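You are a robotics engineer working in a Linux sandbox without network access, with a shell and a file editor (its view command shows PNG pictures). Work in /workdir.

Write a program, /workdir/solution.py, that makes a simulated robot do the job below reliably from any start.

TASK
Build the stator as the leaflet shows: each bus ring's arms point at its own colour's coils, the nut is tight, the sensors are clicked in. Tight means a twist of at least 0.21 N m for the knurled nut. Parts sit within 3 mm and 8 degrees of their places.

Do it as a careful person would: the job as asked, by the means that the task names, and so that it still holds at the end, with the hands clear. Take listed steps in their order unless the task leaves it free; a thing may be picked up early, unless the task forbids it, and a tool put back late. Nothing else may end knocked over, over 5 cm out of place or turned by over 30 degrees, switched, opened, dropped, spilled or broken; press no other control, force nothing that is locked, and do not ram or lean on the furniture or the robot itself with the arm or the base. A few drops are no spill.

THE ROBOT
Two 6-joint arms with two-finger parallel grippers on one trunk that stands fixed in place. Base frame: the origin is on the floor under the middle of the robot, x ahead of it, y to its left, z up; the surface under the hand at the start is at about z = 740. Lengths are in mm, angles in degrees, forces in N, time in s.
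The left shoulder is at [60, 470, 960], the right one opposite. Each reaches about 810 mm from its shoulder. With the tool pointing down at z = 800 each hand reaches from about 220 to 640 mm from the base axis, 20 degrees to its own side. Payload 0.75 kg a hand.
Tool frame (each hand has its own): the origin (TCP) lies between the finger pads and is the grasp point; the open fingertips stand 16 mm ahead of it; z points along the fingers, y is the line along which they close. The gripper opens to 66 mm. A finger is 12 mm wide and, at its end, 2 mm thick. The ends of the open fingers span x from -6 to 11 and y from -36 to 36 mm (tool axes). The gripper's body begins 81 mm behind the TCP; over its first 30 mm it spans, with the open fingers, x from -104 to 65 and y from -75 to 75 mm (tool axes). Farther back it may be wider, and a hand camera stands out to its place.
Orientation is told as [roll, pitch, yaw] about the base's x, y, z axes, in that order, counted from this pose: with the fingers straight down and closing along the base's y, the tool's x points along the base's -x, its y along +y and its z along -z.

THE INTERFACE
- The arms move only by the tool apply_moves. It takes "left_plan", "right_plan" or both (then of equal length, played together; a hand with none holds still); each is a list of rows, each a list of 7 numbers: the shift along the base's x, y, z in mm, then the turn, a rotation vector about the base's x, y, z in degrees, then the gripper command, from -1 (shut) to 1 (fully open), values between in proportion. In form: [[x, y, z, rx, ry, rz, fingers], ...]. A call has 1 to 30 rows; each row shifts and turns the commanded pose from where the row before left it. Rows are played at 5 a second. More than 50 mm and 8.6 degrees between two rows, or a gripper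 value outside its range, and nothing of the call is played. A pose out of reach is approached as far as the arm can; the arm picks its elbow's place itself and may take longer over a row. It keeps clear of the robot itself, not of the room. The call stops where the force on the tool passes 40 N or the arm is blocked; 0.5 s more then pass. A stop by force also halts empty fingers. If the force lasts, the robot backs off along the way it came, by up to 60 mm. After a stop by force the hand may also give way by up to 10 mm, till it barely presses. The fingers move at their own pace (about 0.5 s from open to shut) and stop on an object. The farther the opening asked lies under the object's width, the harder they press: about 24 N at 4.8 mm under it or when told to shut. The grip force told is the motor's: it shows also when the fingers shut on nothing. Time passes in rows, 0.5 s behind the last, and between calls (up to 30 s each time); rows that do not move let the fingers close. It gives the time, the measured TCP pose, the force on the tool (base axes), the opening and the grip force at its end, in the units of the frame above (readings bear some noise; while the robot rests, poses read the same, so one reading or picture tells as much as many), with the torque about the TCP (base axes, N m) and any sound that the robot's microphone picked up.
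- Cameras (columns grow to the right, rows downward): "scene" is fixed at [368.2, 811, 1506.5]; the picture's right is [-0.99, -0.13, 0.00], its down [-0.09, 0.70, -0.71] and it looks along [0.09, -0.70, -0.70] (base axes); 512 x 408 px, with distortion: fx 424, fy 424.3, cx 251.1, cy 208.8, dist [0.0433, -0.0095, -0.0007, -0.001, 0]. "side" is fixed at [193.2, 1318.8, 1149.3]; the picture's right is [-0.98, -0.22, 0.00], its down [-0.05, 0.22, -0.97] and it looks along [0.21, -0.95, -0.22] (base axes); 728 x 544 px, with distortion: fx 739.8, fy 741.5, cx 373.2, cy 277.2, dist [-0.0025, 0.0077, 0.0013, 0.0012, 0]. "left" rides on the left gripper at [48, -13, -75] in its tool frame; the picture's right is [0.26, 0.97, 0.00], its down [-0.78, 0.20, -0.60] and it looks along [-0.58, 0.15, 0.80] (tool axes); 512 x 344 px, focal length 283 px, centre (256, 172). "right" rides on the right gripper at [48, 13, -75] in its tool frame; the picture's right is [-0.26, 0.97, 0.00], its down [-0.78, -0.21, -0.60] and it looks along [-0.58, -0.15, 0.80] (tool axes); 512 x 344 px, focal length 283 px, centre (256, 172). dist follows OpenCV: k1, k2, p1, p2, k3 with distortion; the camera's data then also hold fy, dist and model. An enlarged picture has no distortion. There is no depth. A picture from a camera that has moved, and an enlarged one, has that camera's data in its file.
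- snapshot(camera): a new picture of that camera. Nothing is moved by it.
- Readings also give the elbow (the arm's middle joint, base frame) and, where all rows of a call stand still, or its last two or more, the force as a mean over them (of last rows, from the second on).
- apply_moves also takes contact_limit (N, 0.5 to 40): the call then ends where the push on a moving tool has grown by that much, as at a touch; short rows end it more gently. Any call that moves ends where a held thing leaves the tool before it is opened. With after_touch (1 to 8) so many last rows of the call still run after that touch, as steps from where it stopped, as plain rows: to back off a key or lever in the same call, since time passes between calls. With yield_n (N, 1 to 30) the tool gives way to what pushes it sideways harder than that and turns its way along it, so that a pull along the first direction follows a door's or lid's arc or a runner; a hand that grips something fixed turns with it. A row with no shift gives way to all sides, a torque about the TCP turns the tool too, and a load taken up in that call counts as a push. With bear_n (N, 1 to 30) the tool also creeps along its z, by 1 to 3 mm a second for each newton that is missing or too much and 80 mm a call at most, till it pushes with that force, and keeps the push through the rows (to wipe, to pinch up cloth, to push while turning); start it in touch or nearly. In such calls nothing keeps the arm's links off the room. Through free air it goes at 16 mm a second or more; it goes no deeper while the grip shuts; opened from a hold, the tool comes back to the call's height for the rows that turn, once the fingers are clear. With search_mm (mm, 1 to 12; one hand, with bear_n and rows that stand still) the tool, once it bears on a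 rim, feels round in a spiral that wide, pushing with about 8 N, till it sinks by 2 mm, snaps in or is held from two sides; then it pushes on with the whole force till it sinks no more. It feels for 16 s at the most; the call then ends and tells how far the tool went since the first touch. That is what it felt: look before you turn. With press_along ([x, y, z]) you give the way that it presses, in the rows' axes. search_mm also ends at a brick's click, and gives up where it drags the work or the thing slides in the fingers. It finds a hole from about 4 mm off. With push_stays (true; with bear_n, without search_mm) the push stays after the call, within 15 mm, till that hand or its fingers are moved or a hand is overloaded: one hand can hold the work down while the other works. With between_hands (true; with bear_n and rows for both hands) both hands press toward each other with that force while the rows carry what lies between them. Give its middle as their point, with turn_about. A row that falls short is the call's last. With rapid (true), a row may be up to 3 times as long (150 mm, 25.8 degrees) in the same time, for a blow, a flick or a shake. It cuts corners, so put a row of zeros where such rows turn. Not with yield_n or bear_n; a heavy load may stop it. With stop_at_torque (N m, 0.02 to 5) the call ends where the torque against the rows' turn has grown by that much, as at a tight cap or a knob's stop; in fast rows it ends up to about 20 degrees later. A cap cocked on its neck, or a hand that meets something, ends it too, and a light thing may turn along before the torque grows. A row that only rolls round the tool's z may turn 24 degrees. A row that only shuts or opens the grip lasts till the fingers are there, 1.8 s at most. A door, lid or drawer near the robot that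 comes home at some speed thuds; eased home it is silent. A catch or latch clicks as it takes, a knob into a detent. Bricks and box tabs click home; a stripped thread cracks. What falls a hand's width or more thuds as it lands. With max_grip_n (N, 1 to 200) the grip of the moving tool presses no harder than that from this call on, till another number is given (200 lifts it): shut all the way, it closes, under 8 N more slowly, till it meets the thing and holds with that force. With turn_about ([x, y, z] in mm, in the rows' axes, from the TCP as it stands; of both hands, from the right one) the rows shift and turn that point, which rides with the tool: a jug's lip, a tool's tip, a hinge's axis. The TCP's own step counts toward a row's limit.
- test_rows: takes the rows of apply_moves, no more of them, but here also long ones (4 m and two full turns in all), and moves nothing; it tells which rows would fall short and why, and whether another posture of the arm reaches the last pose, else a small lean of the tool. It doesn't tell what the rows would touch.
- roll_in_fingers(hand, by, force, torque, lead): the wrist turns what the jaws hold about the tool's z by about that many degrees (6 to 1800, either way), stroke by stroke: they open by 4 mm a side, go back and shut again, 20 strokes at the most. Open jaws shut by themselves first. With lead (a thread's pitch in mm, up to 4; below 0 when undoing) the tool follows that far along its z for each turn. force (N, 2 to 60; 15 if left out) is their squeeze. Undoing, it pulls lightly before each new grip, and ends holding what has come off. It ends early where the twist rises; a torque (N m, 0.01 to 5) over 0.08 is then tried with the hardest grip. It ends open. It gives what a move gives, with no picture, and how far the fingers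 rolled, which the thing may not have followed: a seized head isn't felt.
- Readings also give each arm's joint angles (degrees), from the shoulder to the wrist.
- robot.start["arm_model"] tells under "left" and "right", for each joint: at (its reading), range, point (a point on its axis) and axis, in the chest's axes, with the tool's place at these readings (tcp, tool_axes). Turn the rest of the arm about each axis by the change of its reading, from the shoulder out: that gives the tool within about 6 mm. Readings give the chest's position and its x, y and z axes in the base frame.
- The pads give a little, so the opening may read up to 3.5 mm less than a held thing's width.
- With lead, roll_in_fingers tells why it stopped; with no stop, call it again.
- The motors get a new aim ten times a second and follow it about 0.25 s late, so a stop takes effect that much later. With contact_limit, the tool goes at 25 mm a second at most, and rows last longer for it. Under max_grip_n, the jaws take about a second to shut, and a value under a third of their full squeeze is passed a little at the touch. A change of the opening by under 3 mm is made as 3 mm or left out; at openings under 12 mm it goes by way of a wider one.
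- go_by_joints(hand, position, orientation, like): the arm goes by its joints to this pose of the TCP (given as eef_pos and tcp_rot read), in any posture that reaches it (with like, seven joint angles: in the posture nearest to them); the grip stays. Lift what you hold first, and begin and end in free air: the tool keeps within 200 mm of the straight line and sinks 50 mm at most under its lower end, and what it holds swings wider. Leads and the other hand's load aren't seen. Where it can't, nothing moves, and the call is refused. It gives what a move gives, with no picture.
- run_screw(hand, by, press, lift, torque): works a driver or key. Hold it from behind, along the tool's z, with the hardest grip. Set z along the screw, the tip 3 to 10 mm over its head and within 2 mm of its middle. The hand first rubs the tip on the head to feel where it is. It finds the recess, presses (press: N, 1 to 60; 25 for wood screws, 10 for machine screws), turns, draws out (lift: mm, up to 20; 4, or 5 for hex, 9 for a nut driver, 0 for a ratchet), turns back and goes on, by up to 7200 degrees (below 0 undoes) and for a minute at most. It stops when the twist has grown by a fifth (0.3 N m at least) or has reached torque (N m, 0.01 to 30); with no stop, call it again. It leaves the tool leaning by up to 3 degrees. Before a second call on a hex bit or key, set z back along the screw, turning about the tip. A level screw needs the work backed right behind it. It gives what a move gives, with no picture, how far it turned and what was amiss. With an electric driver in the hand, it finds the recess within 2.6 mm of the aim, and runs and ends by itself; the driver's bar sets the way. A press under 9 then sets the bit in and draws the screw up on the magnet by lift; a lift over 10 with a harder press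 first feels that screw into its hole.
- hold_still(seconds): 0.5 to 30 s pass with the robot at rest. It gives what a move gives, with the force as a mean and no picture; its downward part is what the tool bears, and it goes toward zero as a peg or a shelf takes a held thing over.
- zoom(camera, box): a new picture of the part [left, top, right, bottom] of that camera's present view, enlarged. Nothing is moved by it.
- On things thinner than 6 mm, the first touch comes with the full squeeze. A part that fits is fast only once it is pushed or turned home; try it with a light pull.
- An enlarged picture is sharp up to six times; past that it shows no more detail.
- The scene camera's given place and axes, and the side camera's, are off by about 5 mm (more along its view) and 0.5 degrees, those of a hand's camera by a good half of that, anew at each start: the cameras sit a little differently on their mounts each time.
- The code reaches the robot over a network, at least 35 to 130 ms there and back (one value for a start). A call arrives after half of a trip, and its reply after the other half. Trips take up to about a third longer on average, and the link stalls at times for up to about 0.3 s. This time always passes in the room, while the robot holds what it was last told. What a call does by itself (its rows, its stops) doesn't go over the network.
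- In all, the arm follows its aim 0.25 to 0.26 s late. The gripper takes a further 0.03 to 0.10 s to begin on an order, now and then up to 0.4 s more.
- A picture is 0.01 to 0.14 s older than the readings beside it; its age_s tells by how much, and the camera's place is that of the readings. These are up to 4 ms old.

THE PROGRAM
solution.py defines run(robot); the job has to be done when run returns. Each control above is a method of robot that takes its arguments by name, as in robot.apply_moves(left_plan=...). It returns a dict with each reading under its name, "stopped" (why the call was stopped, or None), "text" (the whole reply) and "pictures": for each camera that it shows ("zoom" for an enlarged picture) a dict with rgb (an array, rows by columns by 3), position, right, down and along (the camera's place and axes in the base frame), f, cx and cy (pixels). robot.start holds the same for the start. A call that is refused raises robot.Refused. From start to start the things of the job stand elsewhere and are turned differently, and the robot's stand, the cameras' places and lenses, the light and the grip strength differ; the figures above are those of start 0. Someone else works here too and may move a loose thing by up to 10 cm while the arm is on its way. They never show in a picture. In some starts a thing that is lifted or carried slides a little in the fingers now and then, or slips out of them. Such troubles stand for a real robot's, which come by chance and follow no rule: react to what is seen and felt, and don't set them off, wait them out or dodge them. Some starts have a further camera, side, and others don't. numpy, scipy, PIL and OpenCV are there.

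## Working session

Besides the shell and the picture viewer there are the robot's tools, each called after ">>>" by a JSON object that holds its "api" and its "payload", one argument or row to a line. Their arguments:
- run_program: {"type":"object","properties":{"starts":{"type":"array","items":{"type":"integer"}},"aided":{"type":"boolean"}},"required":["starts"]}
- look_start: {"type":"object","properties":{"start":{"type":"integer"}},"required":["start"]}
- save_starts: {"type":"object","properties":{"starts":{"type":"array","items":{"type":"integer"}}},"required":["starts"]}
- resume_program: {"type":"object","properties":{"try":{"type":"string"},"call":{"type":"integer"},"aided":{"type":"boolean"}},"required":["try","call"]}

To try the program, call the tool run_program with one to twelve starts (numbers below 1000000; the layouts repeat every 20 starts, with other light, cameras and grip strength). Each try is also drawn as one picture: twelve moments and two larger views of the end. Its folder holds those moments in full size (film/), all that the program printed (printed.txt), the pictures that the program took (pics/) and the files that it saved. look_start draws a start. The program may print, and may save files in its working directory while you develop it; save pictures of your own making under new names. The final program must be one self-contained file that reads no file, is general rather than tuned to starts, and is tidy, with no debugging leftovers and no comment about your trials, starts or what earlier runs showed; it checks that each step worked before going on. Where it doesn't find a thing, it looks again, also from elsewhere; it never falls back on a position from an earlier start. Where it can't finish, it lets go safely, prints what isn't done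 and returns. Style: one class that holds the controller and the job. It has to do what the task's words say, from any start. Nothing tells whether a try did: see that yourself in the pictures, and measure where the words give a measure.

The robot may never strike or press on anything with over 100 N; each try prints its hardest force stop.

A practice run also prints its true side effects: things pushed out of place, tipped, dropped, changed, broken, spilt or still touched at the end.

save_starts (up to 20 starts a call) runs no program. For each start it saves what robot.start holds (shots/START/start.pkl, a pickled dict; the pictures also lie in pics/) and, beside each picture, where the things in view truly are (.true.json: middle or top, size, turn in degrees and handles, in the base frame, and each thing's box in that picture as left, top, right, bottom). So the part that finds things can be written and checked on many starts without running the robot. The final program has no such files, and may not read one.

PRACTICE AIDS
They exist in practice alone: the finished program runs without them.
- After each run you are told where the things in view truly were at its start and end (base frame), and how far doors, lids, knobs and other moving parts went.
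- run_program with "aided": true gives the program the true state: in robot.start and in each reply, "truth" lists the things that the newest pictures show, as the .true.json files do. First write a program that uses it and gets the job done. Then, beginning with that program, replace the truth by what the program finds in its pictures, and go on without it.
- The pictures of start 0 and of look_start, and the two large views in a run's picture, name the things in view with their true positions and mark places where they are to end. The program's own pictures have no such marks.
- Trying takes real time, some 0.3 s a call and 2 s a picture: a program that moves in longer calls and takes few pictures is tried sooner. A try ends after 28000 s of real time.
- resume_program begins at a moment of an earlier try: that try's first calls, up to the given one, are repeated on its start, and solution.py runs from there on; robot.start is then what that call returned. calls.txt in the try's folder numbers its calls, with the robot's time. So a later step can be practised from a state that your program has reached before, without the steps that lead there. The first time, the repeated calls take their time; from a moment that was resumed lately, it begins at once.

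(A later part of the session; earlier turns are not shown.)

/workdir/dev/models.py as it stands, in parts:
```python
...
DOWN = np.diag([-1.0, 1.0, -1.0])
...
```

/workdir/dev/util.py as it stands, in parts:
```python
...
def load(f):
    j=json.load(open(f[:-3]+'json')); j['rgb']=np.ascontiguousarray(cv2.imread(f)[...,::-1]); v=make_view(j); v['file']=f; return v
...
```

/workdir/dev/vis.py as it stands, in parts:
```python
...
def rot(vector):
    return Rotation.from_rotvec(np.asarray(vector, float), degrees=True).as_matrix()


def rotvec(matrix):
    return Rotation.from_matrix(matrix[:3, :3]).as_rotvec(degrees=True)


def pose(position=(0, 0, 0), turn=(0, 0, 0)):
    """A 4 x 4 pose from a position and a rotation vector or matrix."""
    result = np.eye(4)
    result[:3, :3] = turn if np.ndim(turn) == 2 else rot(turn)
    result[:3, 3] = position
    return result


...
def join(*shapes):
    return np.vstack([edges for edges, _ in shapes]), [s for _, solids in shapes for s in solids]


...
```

View /workdir/start0/pics/000_scene.png

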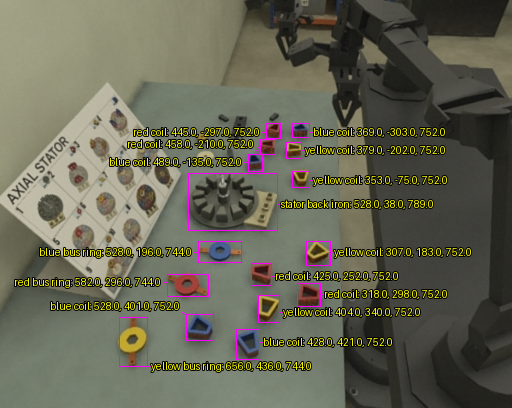

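```bash
cd /workdir; cat solution.py; cat tmp/top.py tmp/mt.py; cat shots/0/pics/000_scene.true.json | head -40; ls shots/0 shots/0/pics; tail -30 runs/007_start12/printed.txt; python3 -c "
import pickle
s=pickle.load(open('shots/0/start.pkl','rb'))
print(s.keys()); print(s['arm_model']); print(s['text'])"
```

```text
import numpy as np, pickle, time
from scipy.spatial.transform import Rotation as Rot
R0=np.diag([-1.,1.,-1.])
def rpy(r): return Rot.from_euler('xyz',r,degrees=True).as_matrix()@R0
def rv(R): return Rot.from_matrix(R).as_rotvec(degrees=True)
def rm(v): return Rot.from_rotvec(v,degrees=True).as_matrix()
class Dev:
    def __init__(s,robot):
        s.robot=robot; s.last=robot.start; s.log=[]; s.grip={'left':1,'right':1}
        s.cmd={h:[np.array(s.last[h+'_eef_pos'],float),rpy(s.last[h+'_tcp_rot'])] for h in('left','right')}
    def pose(s,h): return np.array(s.last[h+'_eef_pos'],float),rpy(s.last[h+'_tcp_rot'])
    def rec(s,tag,r):
        s.last=r if 'left_eef_pos' in r else s.last
        d={k:v for k,v in r.items() if k not in('pictures',)}
        d['tag']=tag; d['cmd']={h:[c[0].copy(),c[1].copy()] for h,c in s.cmd.items()}
        s.log.append(d)
    def rows(s,h,rows,tag='',**kw):
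        for x in rows:
            s.cmd[h][0]=s.cmd[h][0]+np.array(x[:3]); s.cmd[h][1]=rm(x[3:6])@s.cmd[h][1]
        r=s.robot.apply_moves(**{h+'_plan':[[float(v) for v in x] for x in rows]},**kw)
        s.rec(tag,r); s.show(h,tag); return r
    def show(s,h,tag):
        r=s.last;p,R=s.pose(h)
        print(tag,r['clock'],p,r[h+'_tcp_rot'],'e',(p-s.cmd[h][0]).round(1),rv(R@s.cmd[h][1].T).round(1),'q',r[h+'_joint angles'],'F',r[h+'_ft_force'],r[h+'_opening'],r['stopped'] or '')
    def by(s,h,d,w=(0,0,0),n=None,tag='',g=None,step=25,**kw):
        if g is not None: s.grip[h]=g
        d=np.array(d,float);w=np.array(w,float)
        n=n or int(max(1,np.ceil(np.linalg.norm(d)/step),np.ceil(np.linalg.norm(w)/8)))
        return s.rows(h,[list(d/n)+list(w/n)+[s.grip[h]]]*n,tag,**kw)
    def to(s,h,p,R,**kw):
        return s.by(h,np.array(p)-s.cmd[h][0],rv(R@s.cmd[h][1].T),**kw)
    def save(s): pickle.dump(s.log,open('log.pkl','wb'))
def proj(c,P):
    v=np.array(P,float)-c['position']; z=v@c['along']
    return np.array([c['cx']+c['f']*(v@c['right'])/z,c['cy']+c['f']*(v@c['down'])/z]),z
def zoom_at(robot,cam,P,size):
    c=robot.start['pictures'][cam]; (u,v),z=proj(c,P); H,W=c['rgb'].shape[:2]
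    w=max(size*c['f']/z,W/6)/2; h=w*H/W
    u=np.clip(u,w,W-w); v=np.clip(v,h,H-h)
    return robot.zoom(camera=cam,box=[float(u-w),float(v-h),float(u+w),float(v+h)])
def run(robot):
    D=Dev(robot); h='right'
    for P,s in (([585,-135,745],60),([550,-195,745],60),([550,-310,745],150),([710,-215,745],70),([410,-380,745],60),([470,-205,752],70),([570,190,745],120)):
        zoom_at(robot,'scene',P,s); zoom_at(robot,'side',P,s)
    def look(P,yaw,z=800,pitch=0,back=20):
        R=rpy([0,pitch,yaw]); d=rm([0,0,yaw])@[1,0,0]
        p=np.array([P[0],P[1],z])-back*d
        D.to(h,p,R,tag='view'); robot.snapshot(camera=h)
        robot.zoom(camera=h,box=[150,20,370,168])
    D.to(h,[410,-380,900],rpy([0,0,0]))
    for yaw in (0,-70,70): look([410,-380],yaw,790)
    for yaw in (70,0,-70): look([470,-205],yaw,815)
    for yaw in (-70,0,70): look([550,-195],yaw,800)
    for yaw in (70,0): look([585,-135],yaw,810,-10)
    for yaw in (0,-70): look([550,-310],yaw,830)
    look([650,-240],20,830,-20)
    D.to(h,[450,-380,900],rpy([0,0,0]))
    for g in (1,.6,.3,0,-.3,-.6,-.8,-1):
        D.by(h,[0,0,0],g=g,n=2,tag='g%s'%g); robot.snapshot(camera=h)
    D.save()
import sys; sys.path.insert(0,'dev')
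from util import *
def top(v,z=745,x0=200,x1=800,y0=-560,y1=680,k=1.0):
    xs=np.arange(x1,x0,-1/k); ys=np.arange(y1,y0,-1/k)
    P=np.stack(np.broadcast_arrays(xs[:,None],ys[None,:],z),-1)
    px=project(v,carry(inv(v['pose']),P)).astype(np.float32)
    im=cv2.remap(v['rgb'],px[...,0],px[...,1],cv2.INTER_CUBIC)[...,::-1].copy()
    for x in range(x0,x1,100): cv2.putText(im,str(x),(0,int((x1-x)*k)),0,.4,(0,255,255)); cv2.line(im,(0,int((x1-x)*k)),(im.shape[1],int((x1-x)*k)),(0,160,160))
    for y in range(-500,y1,100): cv2.putText(im,str(y),(int((y1-y)*k),10),0,.4,(0,255,255)); cv2.line(im,(int((y1-y)*k),0),(int((y1-y)*k),im.shape[0]),(0,160,160))
    return im
if __name__=='__main__':
    mont([top(load(f'shots/{s}/pics/000_scene.png')) for s in sys.argv[1:]],1,'tmp/v.png')
import sys,cv2,numpy as np,glob
def mont(fs,cols,out,w=None,label=True):
    ims=[]
    for f in fs:
        im=cv2.imread(f) if isinstance(f,str) else f.copy()
        if w: im=cv2.resize(im,(w,int(round(im.shape[0]*w/im.shape[1]))),interpolation=cv2.INTER_AREA if w<im.shape[1] else cv2.INTER_CUBIC)
        if label and isinstance(f,str): cv2.putText(im,f.split('/')[-1][:-4],(3,14),0,0.5,(0,255,255),1)
        ims.append(im)
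    H=max(i.shape[0] for i in ims);W=max(i.shape[1] for i in ims)
    ims=[cv2.copyMakeBorder(i,0,H-i.shape[0],0,W-i.shape[1],0) for i in ims]
    while len(ims)%cols: ims.append(np.zeros_like(ims[0]))
    cv2.imwrite(out,np.vstack([np.hstack(ims[i:i+cols]) for i in range(0,len(ims),cols)]))
if __name__=='__main__':
    mont(sys.argv[3:],int(sys.argv[1]),'tmp/v.png',int(sys.argv[2]) or None)
{"time_s": 0.0, "things": [{"name": "stator back iron", "centre": [528.0, 38.0, 789.0], "size": [184.0, 220.0, 98.0], "yaw": -98.0, "tilt": 0, "foot_top_z": [740.0, 837.0], "box": [188, 173, 277, 230]}, {"name": "red coil", "centre": [425.0, 252.0, 752.0], "size": [44.0, 42.0, 24.0], "yaw": 91.0, "tilt": 0, "foot_top_z": [740.0, 764.0], "box": [251, 263, 271, 285]}, {"name": "red coil", "centre": [458.0, -210.0, 752.0], "size": [44.0, 42.0, 24.0], "yaw": 95.0, "tilt": 0, "foot_top_z": [740.0, 764.0], "box": [260, 139, 275, 154]}, {"name": "yellow coil", "centre": [307.0, 183.0, 752.0], "size": [44.0, 42.0, 24.0], "yaw": 138.0, "tilt": 0, "foot_top_z": [740.0, 764.0], "box": [306, 241, 330, 265]}, {"name": "yellow coil", "centre": [379.0, -202.0, 752.0], "size": [44.0, 42.0, 24.0], "yaw": -89.0, "tilt": 0, "foot_top_z": [740.0, 764.0], "box": [286, 142, 301, 158]}, {"name": "blue coil", "centre": [528.0, 401.0, 752.0], "size": [44.0, 42.0, 24.0], "yaw": -104.0, "tilt": 0, "foot_top_z": [740.0, 764.0], "box": [186, 314, 213, 340]}, {"name": "blue coil", "centre": [369.0, -303.0, 752.0], "size": [44.0, 42.0, 24.0], "yaw": 118.0, "tilt": 0, "foot_top_z": [740.0, 764.0], "box": [292, 123, 309, 137]}, {"name": "red coil", "centre": [318.0, 298.0, 752.0], "size": [44.0, 42.0, 24.0], "yaw": -95.0, "tilt": 0, "foot_top_z": [740.0, 764.0], "box": [297, 283, 320, 306]}, {"name": "red coil", "centre":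 [445.0, -297.0, 752.0], "size": [44.0, 42.0, 24.0], "yaw": -19.0, "tilt": 0, "foot_top_z": [740.0, 764.0], "box": [266, 123, 280, 138]}, {"name": "yellow coil", "centre": [404.0, 340.0, 752.0], "size": [44.0, 42.0, 24.0], "yaw": 170.0, "tilt": 0, "foot_top_z": [740.0, 764.0], "box": [258, 295, 279, 322]}, {"name": "yellow coil", "centre": [353.0, -75.0, 752.0], "size": [44.0, 42.0, 24.0], "yaw": -173.0, "tilt": 0, "foot_top_z": [740.0, 764.0], "box": [292, 171, 309, 187]}, {"name": "blue coil", "centre": [428.0, 421.0, 752.0], "size": [44.0, 42.0, 24.0], "yaw": -152.0, "tilt": 0, "foot_top_z": [740.0, 764.0], "box": [236, 329, 259, 359]}, {"name": "blue coil", "centre": [489.0, -135.0, 752.0], "size": [44.0, 42.0, 24.0], "yaw": 18.0, "tilt": 0, "foot_top_z": [740.0, 764.0], "box": [248, 154, 262, 171]}, {"name": "red bus ring", "centre": [582.0, 296.0, 744.0], "size": [52.0, 100.0, 9.0], "yaw": -109.0, "tilt": 0, "foot_top_z": [740.0, 749.0], "box": [167, 274, 208, 296]}, {"name": "yellow bus ring", "centre": [656.0, 436.0, 744.0], "size": [52.0, 100.0, 9.0], "yaw": -163.0, "tilt": 0, "foot_top_z": [740.0, 749.0], "box": [119, 317, 147, 366]}, {"name": "blue bus ring", "centre": [528.0, 196.0, 744.0], "size": [52.0, 100.0, 9.0], "yaw": 92.0, "tilt": 0, "foot_top_z": [740.0, 749.0], "box": [198, 241, 241, 262]}]}shots/0:
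pics
start.pkl

shots/0/pics:
000_left.json
000_left.png
000_left.true.json
000_right.json
000_right.png
000_right.true.json
000_scene.json
000_scene.png
000_scene.true.json
000_side.json
000_side.png
000_side.true.json
 3.9 [ 411.1 -380.5  905. ] [0.2, -0.5, -0.1] e [ 1.1 -0.5  5. ] [ 0.2 -0.5 -0.1] q [14.2, 7.4, 0.0, 111.5, 0.1, 60.6, 14.3] F [1.0, 0.8, 4.0] 66.0 
view 5.5 [ 390.5 -379.3  795.1] [0.3, -0.6, 0.1] e [0.5 0.7 5.1] [ 0.3 -0.6  0.1] q [15.3, 18.1, 0.0, 122.5, 0.2, 38.8, 14.9] F [2.4, 0.9, 3.3] 66.0 
view 8.2 [ 399.5 -363.4  792.1] [-0.3, -0.8, -70.3] e [-3.7 -2.2  2.1] [-0.9  0.  -0.3] q [17.9, 20.6, 0.0, 118.8, -1.2, 40.8, 89.0] F [-5.3, -3.3, 2.2] 66.0 
view 12.8 [ 401.  -398.3  788.5] [1.4, -0.2, 69.8] e [-2.2  0.5 -1.5] [ 0.7  1.2 -0.2] q [11.4, 20.6, 0.0, 119.9, 1.4, 40.6, -59.6] F [3.8, 1.8, -3.2] 66.0 
view 15.3 [ 459.8 -225.3  813.4] [1.0, -0.1, 69.9] e [-3.4 -1.5 -1.6] [ 0.4  0.9 -0.1] q [31.1, 34.2, 0.0, 88.4, 1.0, 58.0, -39.5] F [-8.7, -5.3, 0.6] 66.0 
view 18.0 [ 450.  -206.6  813.1] [-0.2, 0.1, 0.0] e [-0.  -1.6 -1.9] [-0.2  0.1  0. ] q [34.1, 34.3, 0.0, 88.2, -0.1, 57.7, 34.1] F [1.9, 2.4, 1.2] 66.0 
view 20.7 [ 460.9 -190.2  813.6] [-0.3, -1.1, -69.7] e [-2.3 -4.  -1.4] [-1.1 -0.1  0.3] q [35.3, 37.6, 0.0, 82.0, -1.0, 61.0, 105.5] F [-8.5, -6.9, 1.0] 66.0 
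view 22.4 [ 539.2 -177.5  796.9] [-0.4, -1.2, -70.1] e [-4.  -1.3 -3.1] [-1.3 -0.  -0.1] q [31.7, 54.1, 0.0, 53.5, -1.0, 73.0, 102.1] F [-12.8, -8.2, 1.0] 66.0 
view 25.2 [ 524.  -197.1  783.3] [-0.9, 1.2, -0.2] e [ -6.   -2.1 -16.7] [-0.9  1.2 -0.2] q [30.5, 50.5, 0.0, 63.4, -0.1, 67.6, 30.8] F [15.6, 9.0, -5.0] 66.0 
view 27.9 [ 538.3 -215.1  793.1] [1.6, 0.5, 69.9] e [-4.9 -1.3 -6.9] [ 0.1  1.7 -0.1] q [27.8, 50.4, 0.0, 61.7, 0.9, 69.4, -42.5] F [-9.3, -4.4, 1.2] 66.0 
view 29.5 [ 576.3 -157.3  804.2] [1.2, -9.6, 70.1] e [-1.9 -3.5 -5.8] [0.  1.2 0.3] q [28.8, 58.9, 0.0, 43.2, 7.5, 71.6, -43.4] F [-16.2, -10.0, 2.0] 66.0 
view 32.3 [ 562.5 -138.8  801.7] [-0.2, -9.7, 0.2] e [-2.5 -3.8 -8.3] [-0.2  0.3  0.2] q [35.3, 56.9, 0.0, 47.6, -6.1, 67.8, 36.9] F [-11.7, -7.6, 0.2] 66.0 
view 34.9 [ 527.1 -311.5  817.1] [-0.2, 0.9, -0.3] e [ -2.9  -1.5 -12.9] [-0.2  0.9 -0.3] q [18.7, 38.2, 0.0, 80.1, 0.1, 62.7, 19.0] F [12.7, 4.5, -5.0] 66.0 
view 37.6 [ 539.5 -293.8  827.6] [-0.5, -0.9, -69.9] e [-3.7 -2.6 -2.4] [-1.   0.2  0.1] q [20.5, 40.2, 0.0, 74.1, -1.0, 66.2, 90.8] F [-5.5, -2.7, 2.1] 66.0 
view 40.9 [ 626.3 -246.9  825.4] [0.3, -19.4, 20.3] e [-4.9 -0.1 -4.6] [0.1 0.7 0.4] q [21.5, 47.5, 0.0, 63.0, -0.1, 50.1, 1.2] F [-14.1, -4.2, 1.3] 66.0 
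 43.8 [ 449.8 -376.6  893.2] [0.0, 0.2, 0.3] e [-0.2  3.4 -6.8] [-0.   0.2  0.3] q [13.4, 15.3, 0.0, 102.7, 0.1, 62.3, 13.0] F [11.3, 1.9, -3.2] 66.0 
g1 44.8 [ 449.2 -376.6  893. ] [0.0, 0.3, 0.3] e [-0.8  3.4 -7. ] [-0.   0.3  0.3] q [13.4, 15.3, 0.0, 102.7, 0.1, 62.3, 13.0] F [9.8, 2.4, -2.0] 66.0 
g0.6 46.2 [ 448.7 -376.8  892.6] [0.3, 0.5, 0.0] e [-1.3  3.2 -7.4] [ 0.3  0.5 -0. ] q [13.3, 15.3, 0.0, 102.8, 0.5, 62.3, 13.0] F [9.9, 2.4, -2.9] 53.0 
g0.3 47.4 [ 448.4 -376.9  893. ] [0.3, 0.4, 0.1] e [-1.6  3.1 -7. ] [0.3 0.4 0.1] q [13.3, 15.2, 0.0, 102.9, 0.5, 62.3, 12.9] F [9.8, 3.3, -2.1] 43.0 
g0 49.0 [ 448.3 -377.   893.1] [0.3, 0.4, 0.1] e [-1.7  3.  -6.9] [0.3 0.4 0.1] q [13.3, 15.1, 0.0, 102.9, 0.5, 62.3, 12.9] F [7.7, 1.5, -2.4] 33.1 
g-0.3 50.4 [ 448.1 -377.2  893.1] [0.3, 0.5, 0.1] e [-1.9  2.8 -6.9] [0.3 0.5 0.1] q [13.3, 15.1, 0.0, 103.0, 0.5, 62.4, 12.9] F [8.3, 1.8, -2.5] 23.0 
g-0.6 51.7 [ 448.  -377.3  893.2] [0.3, 0.5, 0.1] e [-2.   2.7 -6.8] [0.3 0.5 0.1] q [13.2, 15.1, 0.0, 103.0, 0.5, 62.4, 12.9] F [8.2, 2.3, -1.8] 13.0 
g-0.8 52.9 [ 447.9 -377.4  893.2] [0.3, 0.5, 0.1] e [-2.1  2.6 -6.8] [0.3 0.5 0.1] q [13.2, 15.0, 0.0, 103.0, 0.5, 62.4, 12.9] F [7.2, 2.7, -2.0] 6.0 
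g-1 54.3 [ 447.8 -377.5  893.3] [0.3, 0.5, 0.1] e [-2.2  2.5 -6.7] [0.3 0.5 0.1] q [13.2, 15.0, 0.0, 103.1, 0.5, 62.4, 12.9] F [7.8, 2.5, -2.6] 0.0 
dict_keys(['stopped', 'text', 'clock', 'left_eef_pos', 'left_tcp_rot', 'left_ft_force', 'left_torque', 'left_opening', 'left_finger_force', 'left_joint angles', 'left_elbow', 'right_eef_pos', 'right_tcp_rot', 'right_ft_force', 'right_torque', 'right_opening', 'right_finger_force', 'right_joint angles', 'right_elbow', 'chest position', 'chest axes', 'pictures', 'arm_model'])
{'left': {'at': [61.89, 25.3, 0.0, 56.65, 0.13, 99.15, 61.62], 'range': [[-175.0, 175.0], [-104.0, 70.0], [0.0, 0.0], [2.0, 178.0], [-175.0, 175.0], [-105.0, 126.0], [-175.0, 175.0]], 'point': [[60.0, 470.0, -48.0], [60.0, 470.0, 0.0], [60.0, 470.0, 0.0], [145.8, 309.4, 245.8], [239.1, 134.8, 273.8], [285.7, 47.4, 287.8], [284.5, 49.1, 183.1]], 'axis': [[0.0, 0.0, -1.0], [0.8821, 0.4711, 0.0], [0.0, 0.0, 0.0], [0.8821, 0.4711, 0.0], [-0.4665, 0.8734, -0.1401], [0.8822, 0.4708, -0.0023], [0.011, -0.0158, 0.9998]], 'slides': [False, False, False, False, False, False, False], 'tcp': [283.6, 50.6, 88.1], 'tool_axes': [[-0.9999, 0.0042, 0.0103], [0.0043, 0.9999, 0.0157], [-0.0103, 0.0157, -0.9998]]}, 'right': {'at': [25.35, 8.31, 0.0, 88.99, 0.01, 83.65, 25.1], 'range': [[-175.0, 175.0], [-104.0, 70.0], [0.0, 0.0], [2.0, 178.0], [-175.0, 175.0], [-105.0, 126.0], [-175.0, 175.0]], 'point': [[60.0, -470.0, -48.1], [60.0, -470.0, 0.0], [60.0, -470.0, 0.0], [152.4, -426.2, 288.2], [331.7, -341.3, 262.8], [421.3, -298.8, 250.1], [419.8, -299.5, 145.4]], 'axis': [[0.0, 0.0, 1.0], [-0.4282, 0.9037, 0.0], [0.0, 0.0, 0.0], [-0.4282, 0.9037, 0.0], [0.8964, 0.4247, -0.127], [-0.4282, 0.9037, 0.0002], [-0.0149, -0.0069, -0.9999]], 'slides': [False, False, False, False, False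, False, False], 'tcp': [418.4, -300.2, 50.4], 'tool_axes': [[-0.9999, -0.0035, 0.0142], [-0.0036, 1.0, -0.0068], [-0.0141, -0.0069, -0.9999]]}}
clock: 0.0
left_eef_pos: [283.8, 50.6, 1048.2]
left_tcp_rot: [0.9, 0.6, -0.2]
left_ft_force: [0.2, -0.3, -1.0]
left_torque: [-0.01, -0.04, 0.02]
left_opening: 65.9
left_finger_force: 0.1
left_joint angles: [61.9, 25.3, 0.0, 56.6, 0.1, 99.1, 61.6]
left_elbow: [145.8, 308.9, 1205.8]
right_eef_pos: [418.5, -300.2, 1010.2]
right_tcp_rot: [-0.4, 0.8, 0.2]
right_ft_force: [-0.7, 0.0, -0.3]
right_torque: [-0.02, 0.02, -0.01]
right_opening: 65.9
right_finger_force: 0.1
right_joint angles: [25.4, 8.3, 0.0, 89.0, 0.0, 83.6, 25.1]
right_elbow: [151.9, -426.0, 1248.1]
chest position: [-0.1, -0.0, 959.8]
chest axes: [[1.0, 0.0, 0.0], [0.0, 1.0, 0.0], [0.0, 0.0, 1.0]]
```

```bash
cd /workdir; python3 tmp/mt.py 5 380 $(for s in $(seq 0 19); do echo shots/$s/pics/000_scene.png; done)
```

```text
(no output)
```

View /workdir/tmp/v.png

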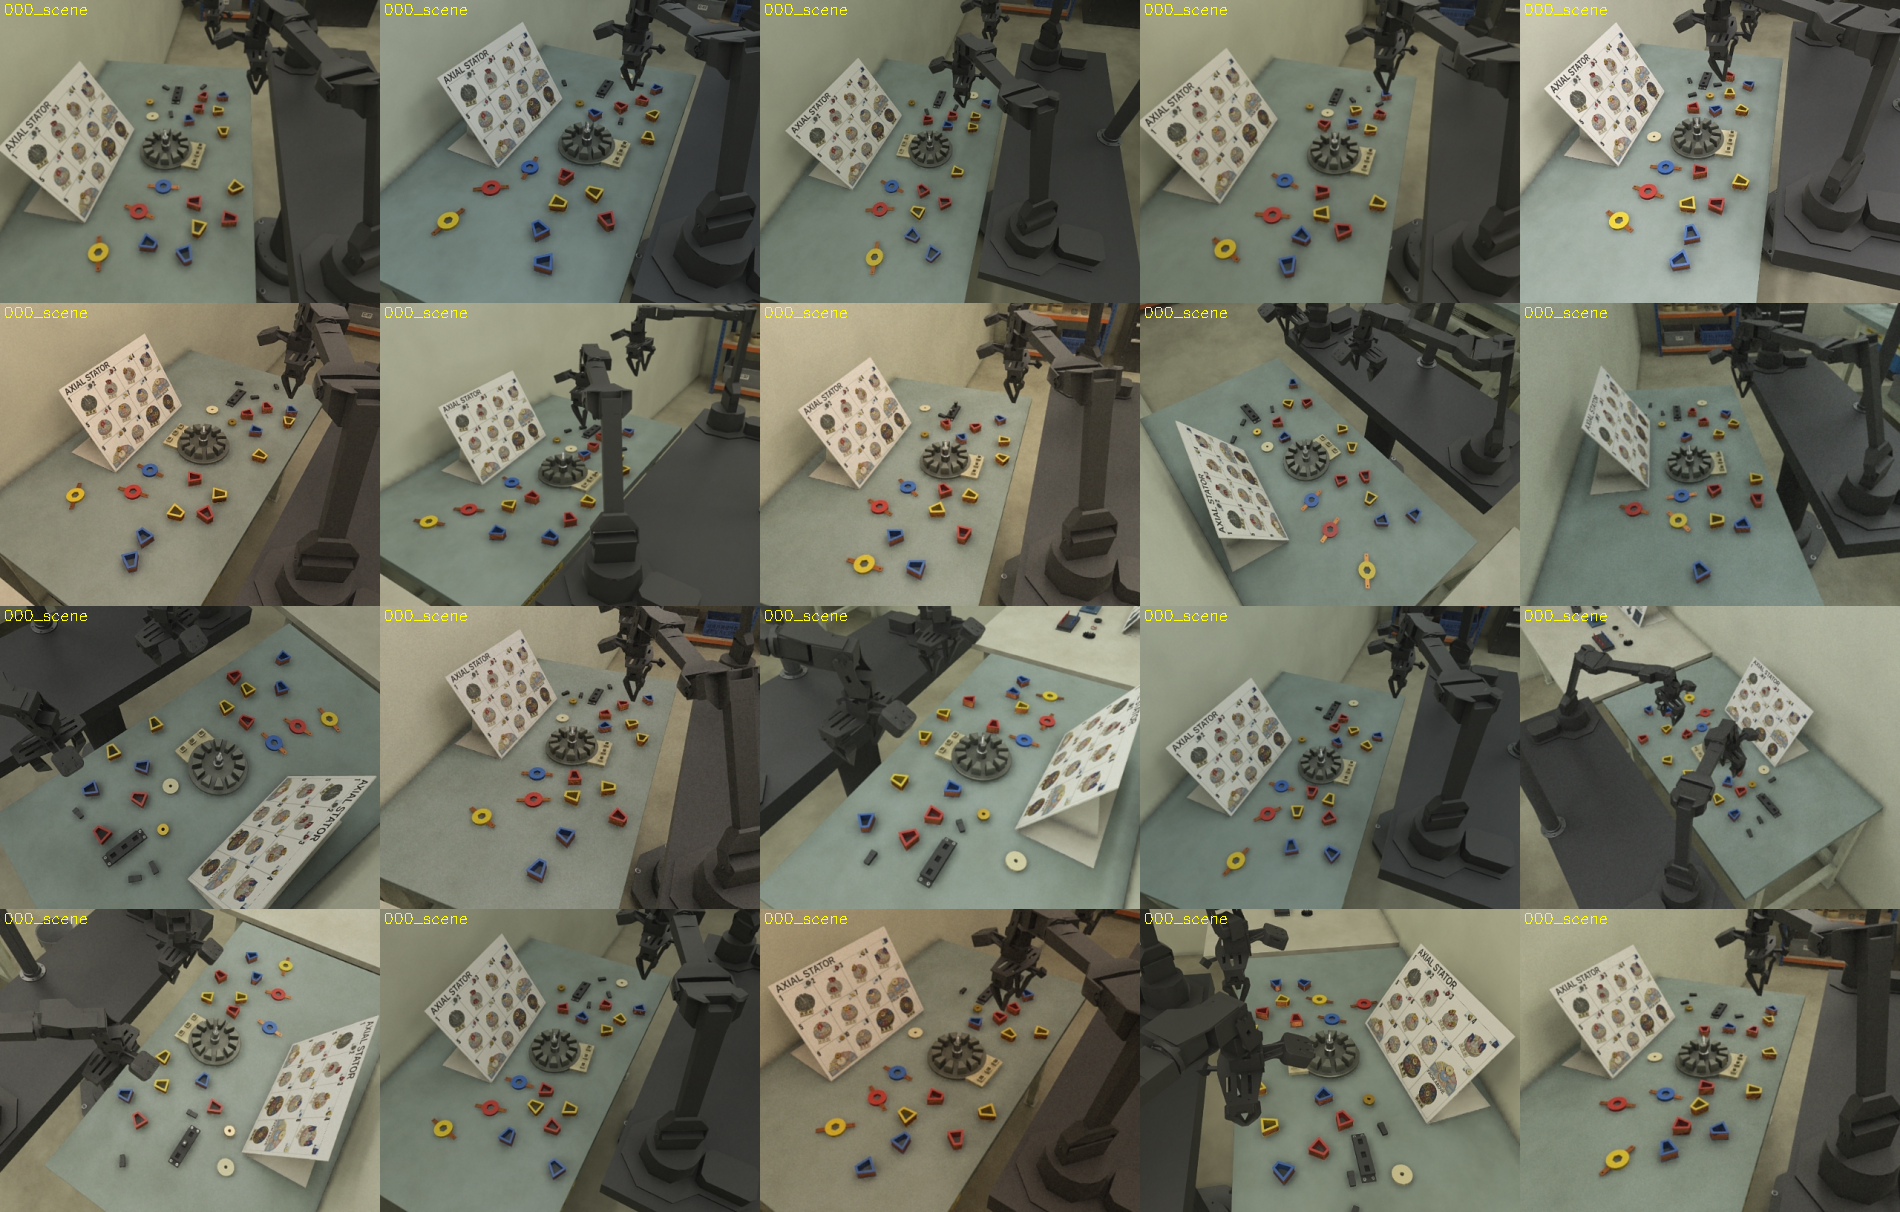

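```bash
cd /workdir; python3 - <<'E'
import re
s=open('dev/vis.py').read()
s=s.replace('''    return Rotation.from_rotvec(np.asarray(vector, float), degrees=True).as_matrix()''','''    return cv2.Rodrigues(np.radians(np.asarray(vector, float)))[0]''')
s=s.replace('''    return Rotation.from_matrix(matrix[:3, :3]).as_rotvec(degrees=True)''','''    return np.degrees(Rotation.from_matrix(matrix[:3, :3]).as_rotvec())''')
open('dev/vis.py','w').write(s)
E
cat > dev/arm.py <<'E'
from models import *  # dev

HANDS = ("left", "right")
JOINT_AXES = np.eye(3)[[2, 1, 1, 2, 1, 2]]
JOINT_LOW, JOINT_HIGH = np.array([-120, -60, 18, -110, 12, -170]), np.array([120, 79, 150, 110, 122, 170])


def arm_geometry(model, chest):
    """The shoulder's place, and the length of the link behind each joint."""
    points = np.array([model["point"][k] for k in (1, 3, 5)] + [model["tcp"]])
    upper, fore, hand = np.linalg.norm(np.diff(points, axis=0), axis=1)
    return points[0] + chest, (0, upper, fore, 0, 0, hand)


def joint_frames(arm, joints):
    """The pose of each joint, then that of the tool."""
    frame, frames = pose(arm[0]), []
    for axis, angle, length in zip(JOINT_AXES, joints, arm[1]):
        frames.append(frame @ pose(turn=axis * angle))
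        frame = frames[-1] @ pose((0, 0, length))
    return frames + [frame]


def forward(arm, joints):
    return joint_frames(arm, joints)[-1]


def inverse(arm, tool):
    """The elbow-up joint angles for a tool pose; out of reach, those of the stretched arm."""
    _, upper, fore, _, _, hand = arm[1]
    x, y, z = tool[:3, 3] - hand * tool[:3, 2] - arm[0]
    elbow = np.arccos(np.clip((x * x + y * y + z * z - upper ** 2 - fore ** 2) / (2 * upper * fore), -1, 1))
    shoulder = np.arctan2(np.hypot(x, y), z) - np.arctan2(fore * np.sin(elbow), upper + fore * np.cos(elbow))
    first = np.degrees([np.arctan2(y, x), shoulder, elbow])
    rest = (rot((0, 0, first[0])) @ rot((0, first[1] + first[2], 0))).T @ tool[:3, :3]
    return np.r_[first, np.degrees([np.arctan2(rest[1, 2], rest[0, 2]), np.arccos(np.clip(rest[2, 2], -1, 1)),
                                    np.arctan2(rest[2, 1], -rest[2, 0])])]


def within_limits(joints, margin=0.0):
    return bool(np.all((joints >= JOINT_LOW + margin) & (joints <= JOINT_HIGH - margin)))


def tool_pose(position, yaw, pitch=0.0):
    """Fingers down at this yaw; a positive pitch leans them away from the camera's side."""
    return pose(position, rot((0, 0, yaw)) @ rot((0, -pitch, 0)) @ DOWN)


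def row_between(start, end):
    return np.r_[end[:3, 3] - start[:3, 3], rotvec(end[:3, :3] @ start[:3, :3].T)]
E
cat > dev/ctl0.py <<'E'
from arm import *  # dev
import pickle, time

PLAY = np.array([0.15, 0.85, 0.5, 0.4, 0.25, 0.15])


class Ctl:
    def __init__(self, robot):
        self.robot, self.log = robot, []
        start = robot.start
        self.arms = {h: arm_geometry(start["arm_model"][h], start["chest position"]) for h in HANDS}
        self.take(start)
        self.command = dict(self.read)
        self.opening = {h: 66.0 for h in HANDS}
        self.lead = {h: np.array([-PLAY, PLAY]) for h in HANDS}

    def take(self, reply):
        self.reply = reply
        self.read = {h: pose(reply[h + "_eef_pos"],
                             Rotation.from_euler("xyz", reply[h + "_tcp_rot"], degrees=True).as_matrix() @ DOWN)
                     for h in HANDS}
        self.joints = {h: inverse(self.arms[h], self.read[h]) for h in HANDS}
        return reply

    def line(self, hand, start, end, step):
        arm = self.arms[hand]
        first, last = forward(arm, start)[:3, 3], forward(arm, end)[:3, 3]
        shares = np.linspace(0, 1, 9)
        turns = [forward(arm, start + s * (end - start)) for s in shares]
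        turn = max(np.linalg.norm(row_between(a, b)[3:]) for a, b in zip(turns, turns[1:])) * 8
        length = max(np.linalg.norm(last - first) / step, turn / 7.5)
        count = int(np.ceil(length + 0.7))
        steps = np.ones(count)
        steps[-1] = 0.35
        return [inverse(arm, pose(first + s * (last - first), forward(arm, start + s * (end - start))[:3, :3]))
                for s in np.cumsum(steps) / steps.sum()]

    def move(self, hand, *goals, step=44.0, tag="", **options):
        arm, path = self.arms[hand], [self.joints[hand]]
        for goal in goals:
            path += self.line(hand, path[-1], inverse(arm, goal), step)
        aim, held = inverse(arm, self.command[hand]), path[0].copy()
        side, run, rows = np.zeros(6), np.zeros(6), []
        before = aim.copy()
        for joints in path[1:]:
            change = joints - held
            moving = np.abs(change) > 0.02
            run = np.where(moving, np.where(change * run > 0, run, 0) + change, run)
            held = np.where(moving, joints, held)
            aim = np.where(moving, joints + np.where(change > 0, self.lead[hand][1], self.lead[hand][0]), aim)
            target = forward(arm, aim)
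            row = row_between(self.command[hand], target)
            parts = int(np.ceil(max(np.linalg.norm(row[:3]) / 49.5, np.linalg.norm(row[3:]) / 8.5, 0.5)))
            rows += [[*map(float, row / parts), self.opening[hand] / 33 - 1]] * parts
            self.command[hand] = target
        for k in range(0, len(rows), 30):
            self.take(self.robot.apply_moves(**{hand + "_plan": rows[k:k + 30]}, **options))
            if self.reply["stopped"]:
                print("STOP", self.reply["text"][:300])
                self.command[hand] = self.read[hand]
                return False
        seen = aim - self.joints[hand]
        self.log.append(dict(kind="move", hand=hand, tag=tag, path=np.array(path), aim=aim, before=before, run=run, q=self.joints[hand],
                             lead=self.lead[hand].copy(), reply={k: v for k, v in self.reply.items() if k != "pictures"}))
        for j in np.flatnonzero(run):
            k = int(run[j] > 0)
            change = seen[j] - self.lead[hand][k, j]
            self.lead[hand][k, j] += change
            if abs(run[j]) > 5:
                self.lead[hand][1 - k, j] += 0.5 * change
            if self.lead[hand][1, j] < self.lead[hand][0, j]:
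                self.lead[hand][1 - k, j] = self.lead[hand][k, j]
        e = row_between(goals[-1], self.read[hand])
        print(hand, tag, self.reply["clock"], len(rows), "err", e.round(1), "run", run.round(1), "seen", seen.round(2))
        return True

    def shot(self, hand, tag=""):
        r = self.robot.snapshot(camera=hand)
        if hand + "_eef_pos" in r:
            self.take(r)
        self.log.append(dict(kind="shot", hand=hand, tag=tag, q=self.joints[hand], read=self.read[hand], pic=r["pictures"][hand],
                             reply={k: v for k, v in r.items() if k != "pictures"}))
E
cat > dev/exp1.py <<'E'
from ctl0 import *  # dev

def run(robot):
    np.set_printoptions(precision=2, suppress=True, linewidth=200)
    C = Ctl(robot)
    rng = np.random.default_rng(int(abs(robot.start["left_eef_pos"][0]) * 10))
    truth = robot.start["truth"]
    things = [np.array(t["centre"]) for t in truth]
    stator = [np.array(t["centre"]) for t in truth if "stator" in t["name"]][0]
    park = {"left": tool_pose((300, 520, 1000), 0), "right": tool_pose((300, -520, 1000), 0)}
    C.move("right", park["right"])
    for h in HANDS:
        arm = C.arms[h]
        n = 0
        while n < (36 if h == "left" else 20):
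            P = things[rng.integers(len(things))] if rng.random() < .7 else stator
            pitch = 0 if rng.random() < .6 else rng.uniform(-30, 35)
            p = P + [*rng.uniform(-30, 30, 2), 0]
            p[2] = rng.uniform(800, 950)
            if np.hypot(*(p - stator)[:2]) < 170: p[2] = max(p[2], 880)
            if pitch: p[2] = max(p[2], 880)
            if p[0] > 570: continue
            az = np.degrees(np.arctan2(*(p - arm[0])[1::-1]))
            T = tool_pose(p, az + rng.uniform(-150, 150), pitch)
            if not within_limits(inverse(arm, T)): continue
            up = lambda F: pose((*F[:2, 3], max(F[2, 3], 890)), F[:3, :3])
            if not within_limits(inverse(arm, up(T))): continue
            C.move(h, up(C.read[h]), up(T), T, tag="go")
            C.shot(h, "a")
            if n % 3 == 0:
                C.move(h, T, tag="settle"); C.move(h, T, tag="settle2")
                for k in range(2):
                    T2 = pose(T[:3, 3] + rng.normal(0, 3, 3), rot(rng.normal(0, 1, 3)) @ T[:3, :3])
                    C.move(h, T2, tag="small")
                    C.shot(h, "b")
                C.move(h, pose(T2[:3, 3] + [0, 0, 30], T2[:3, :3]), tag="up")
                C.move(h, T2, tag="down", step=10)
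                C.shot(h, "c")
            n += 1
        C.move(h, up(C.read[h]), park[h])
    pickle.dump(dict(log=C.log, truth=truth, arms=C.arms), open("log.pkl", "wb"))
E
cat > build.py <<'E'
import sys
parts=[]
for f in sys.argv[1:]:
    lines=[l for l in open('dev/'+f+'.py').read().split('\n') if not l.rstrip().endswith('# dev')]
    parts.append('\n'.join(lines).strip('\n'))
open('solution.py','w').write('\n\n\n'.join(parts)+'\n')
E
python3 build.py vis models arm ctl0 exp1; cd dev; python3 - <<'E'
from ctl0 import *
s=pickle.load(open('../shots/0/start.pkl','rb'))
class R: start=s
C=Ctl(R)
for h in HANDS:
    print(C.arms[h],C.joints[h].round(2),s[h+'_joint angles'],row_between(forward(C.arms[h],C.joints[h]),C.read[h]))
print(tool_pose((0,0,0),0,30)[:3,2])
E
```

```text
(array([ 59.9, 470. , 959.8]), (0, np.float64(305.89481852427645), np.float64(299.9666814831274), 0, 0, np.float64(199.73667665203607))) [-61.86  36.56  45.31  -0.1   99.2  -61.67] [61.9, 25.3, 0.0, 56.6, 0.1, 99.1, 61.6] [ 0.00000000e+00 -3.55271368e-14  0.00000000e+00  1.01874012e-14
  7.48686170e-15 -6.28843009e-15]
(array([  59.9, -470. ,  959.8]), (0, np.float64(305.80294308590294), np.float64(299.9826328306357), 0, 0, np.float64(199.72596225829028))) [ 2.535e+01  1.955e+01  7.774e+01 -2.000e-02  8.360e+01  2.515e+01] [25.4, 8.3, 0.0, 89.0, 0.0, 83.6, 25.1] [ 0.00000000e+00  0.00000000e+00 -1.13686838e-13 -8.44777314e-16
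  1.98770135e-15 -6.98327492e-16]
[ 0.5        0.        -0.8660254]
```

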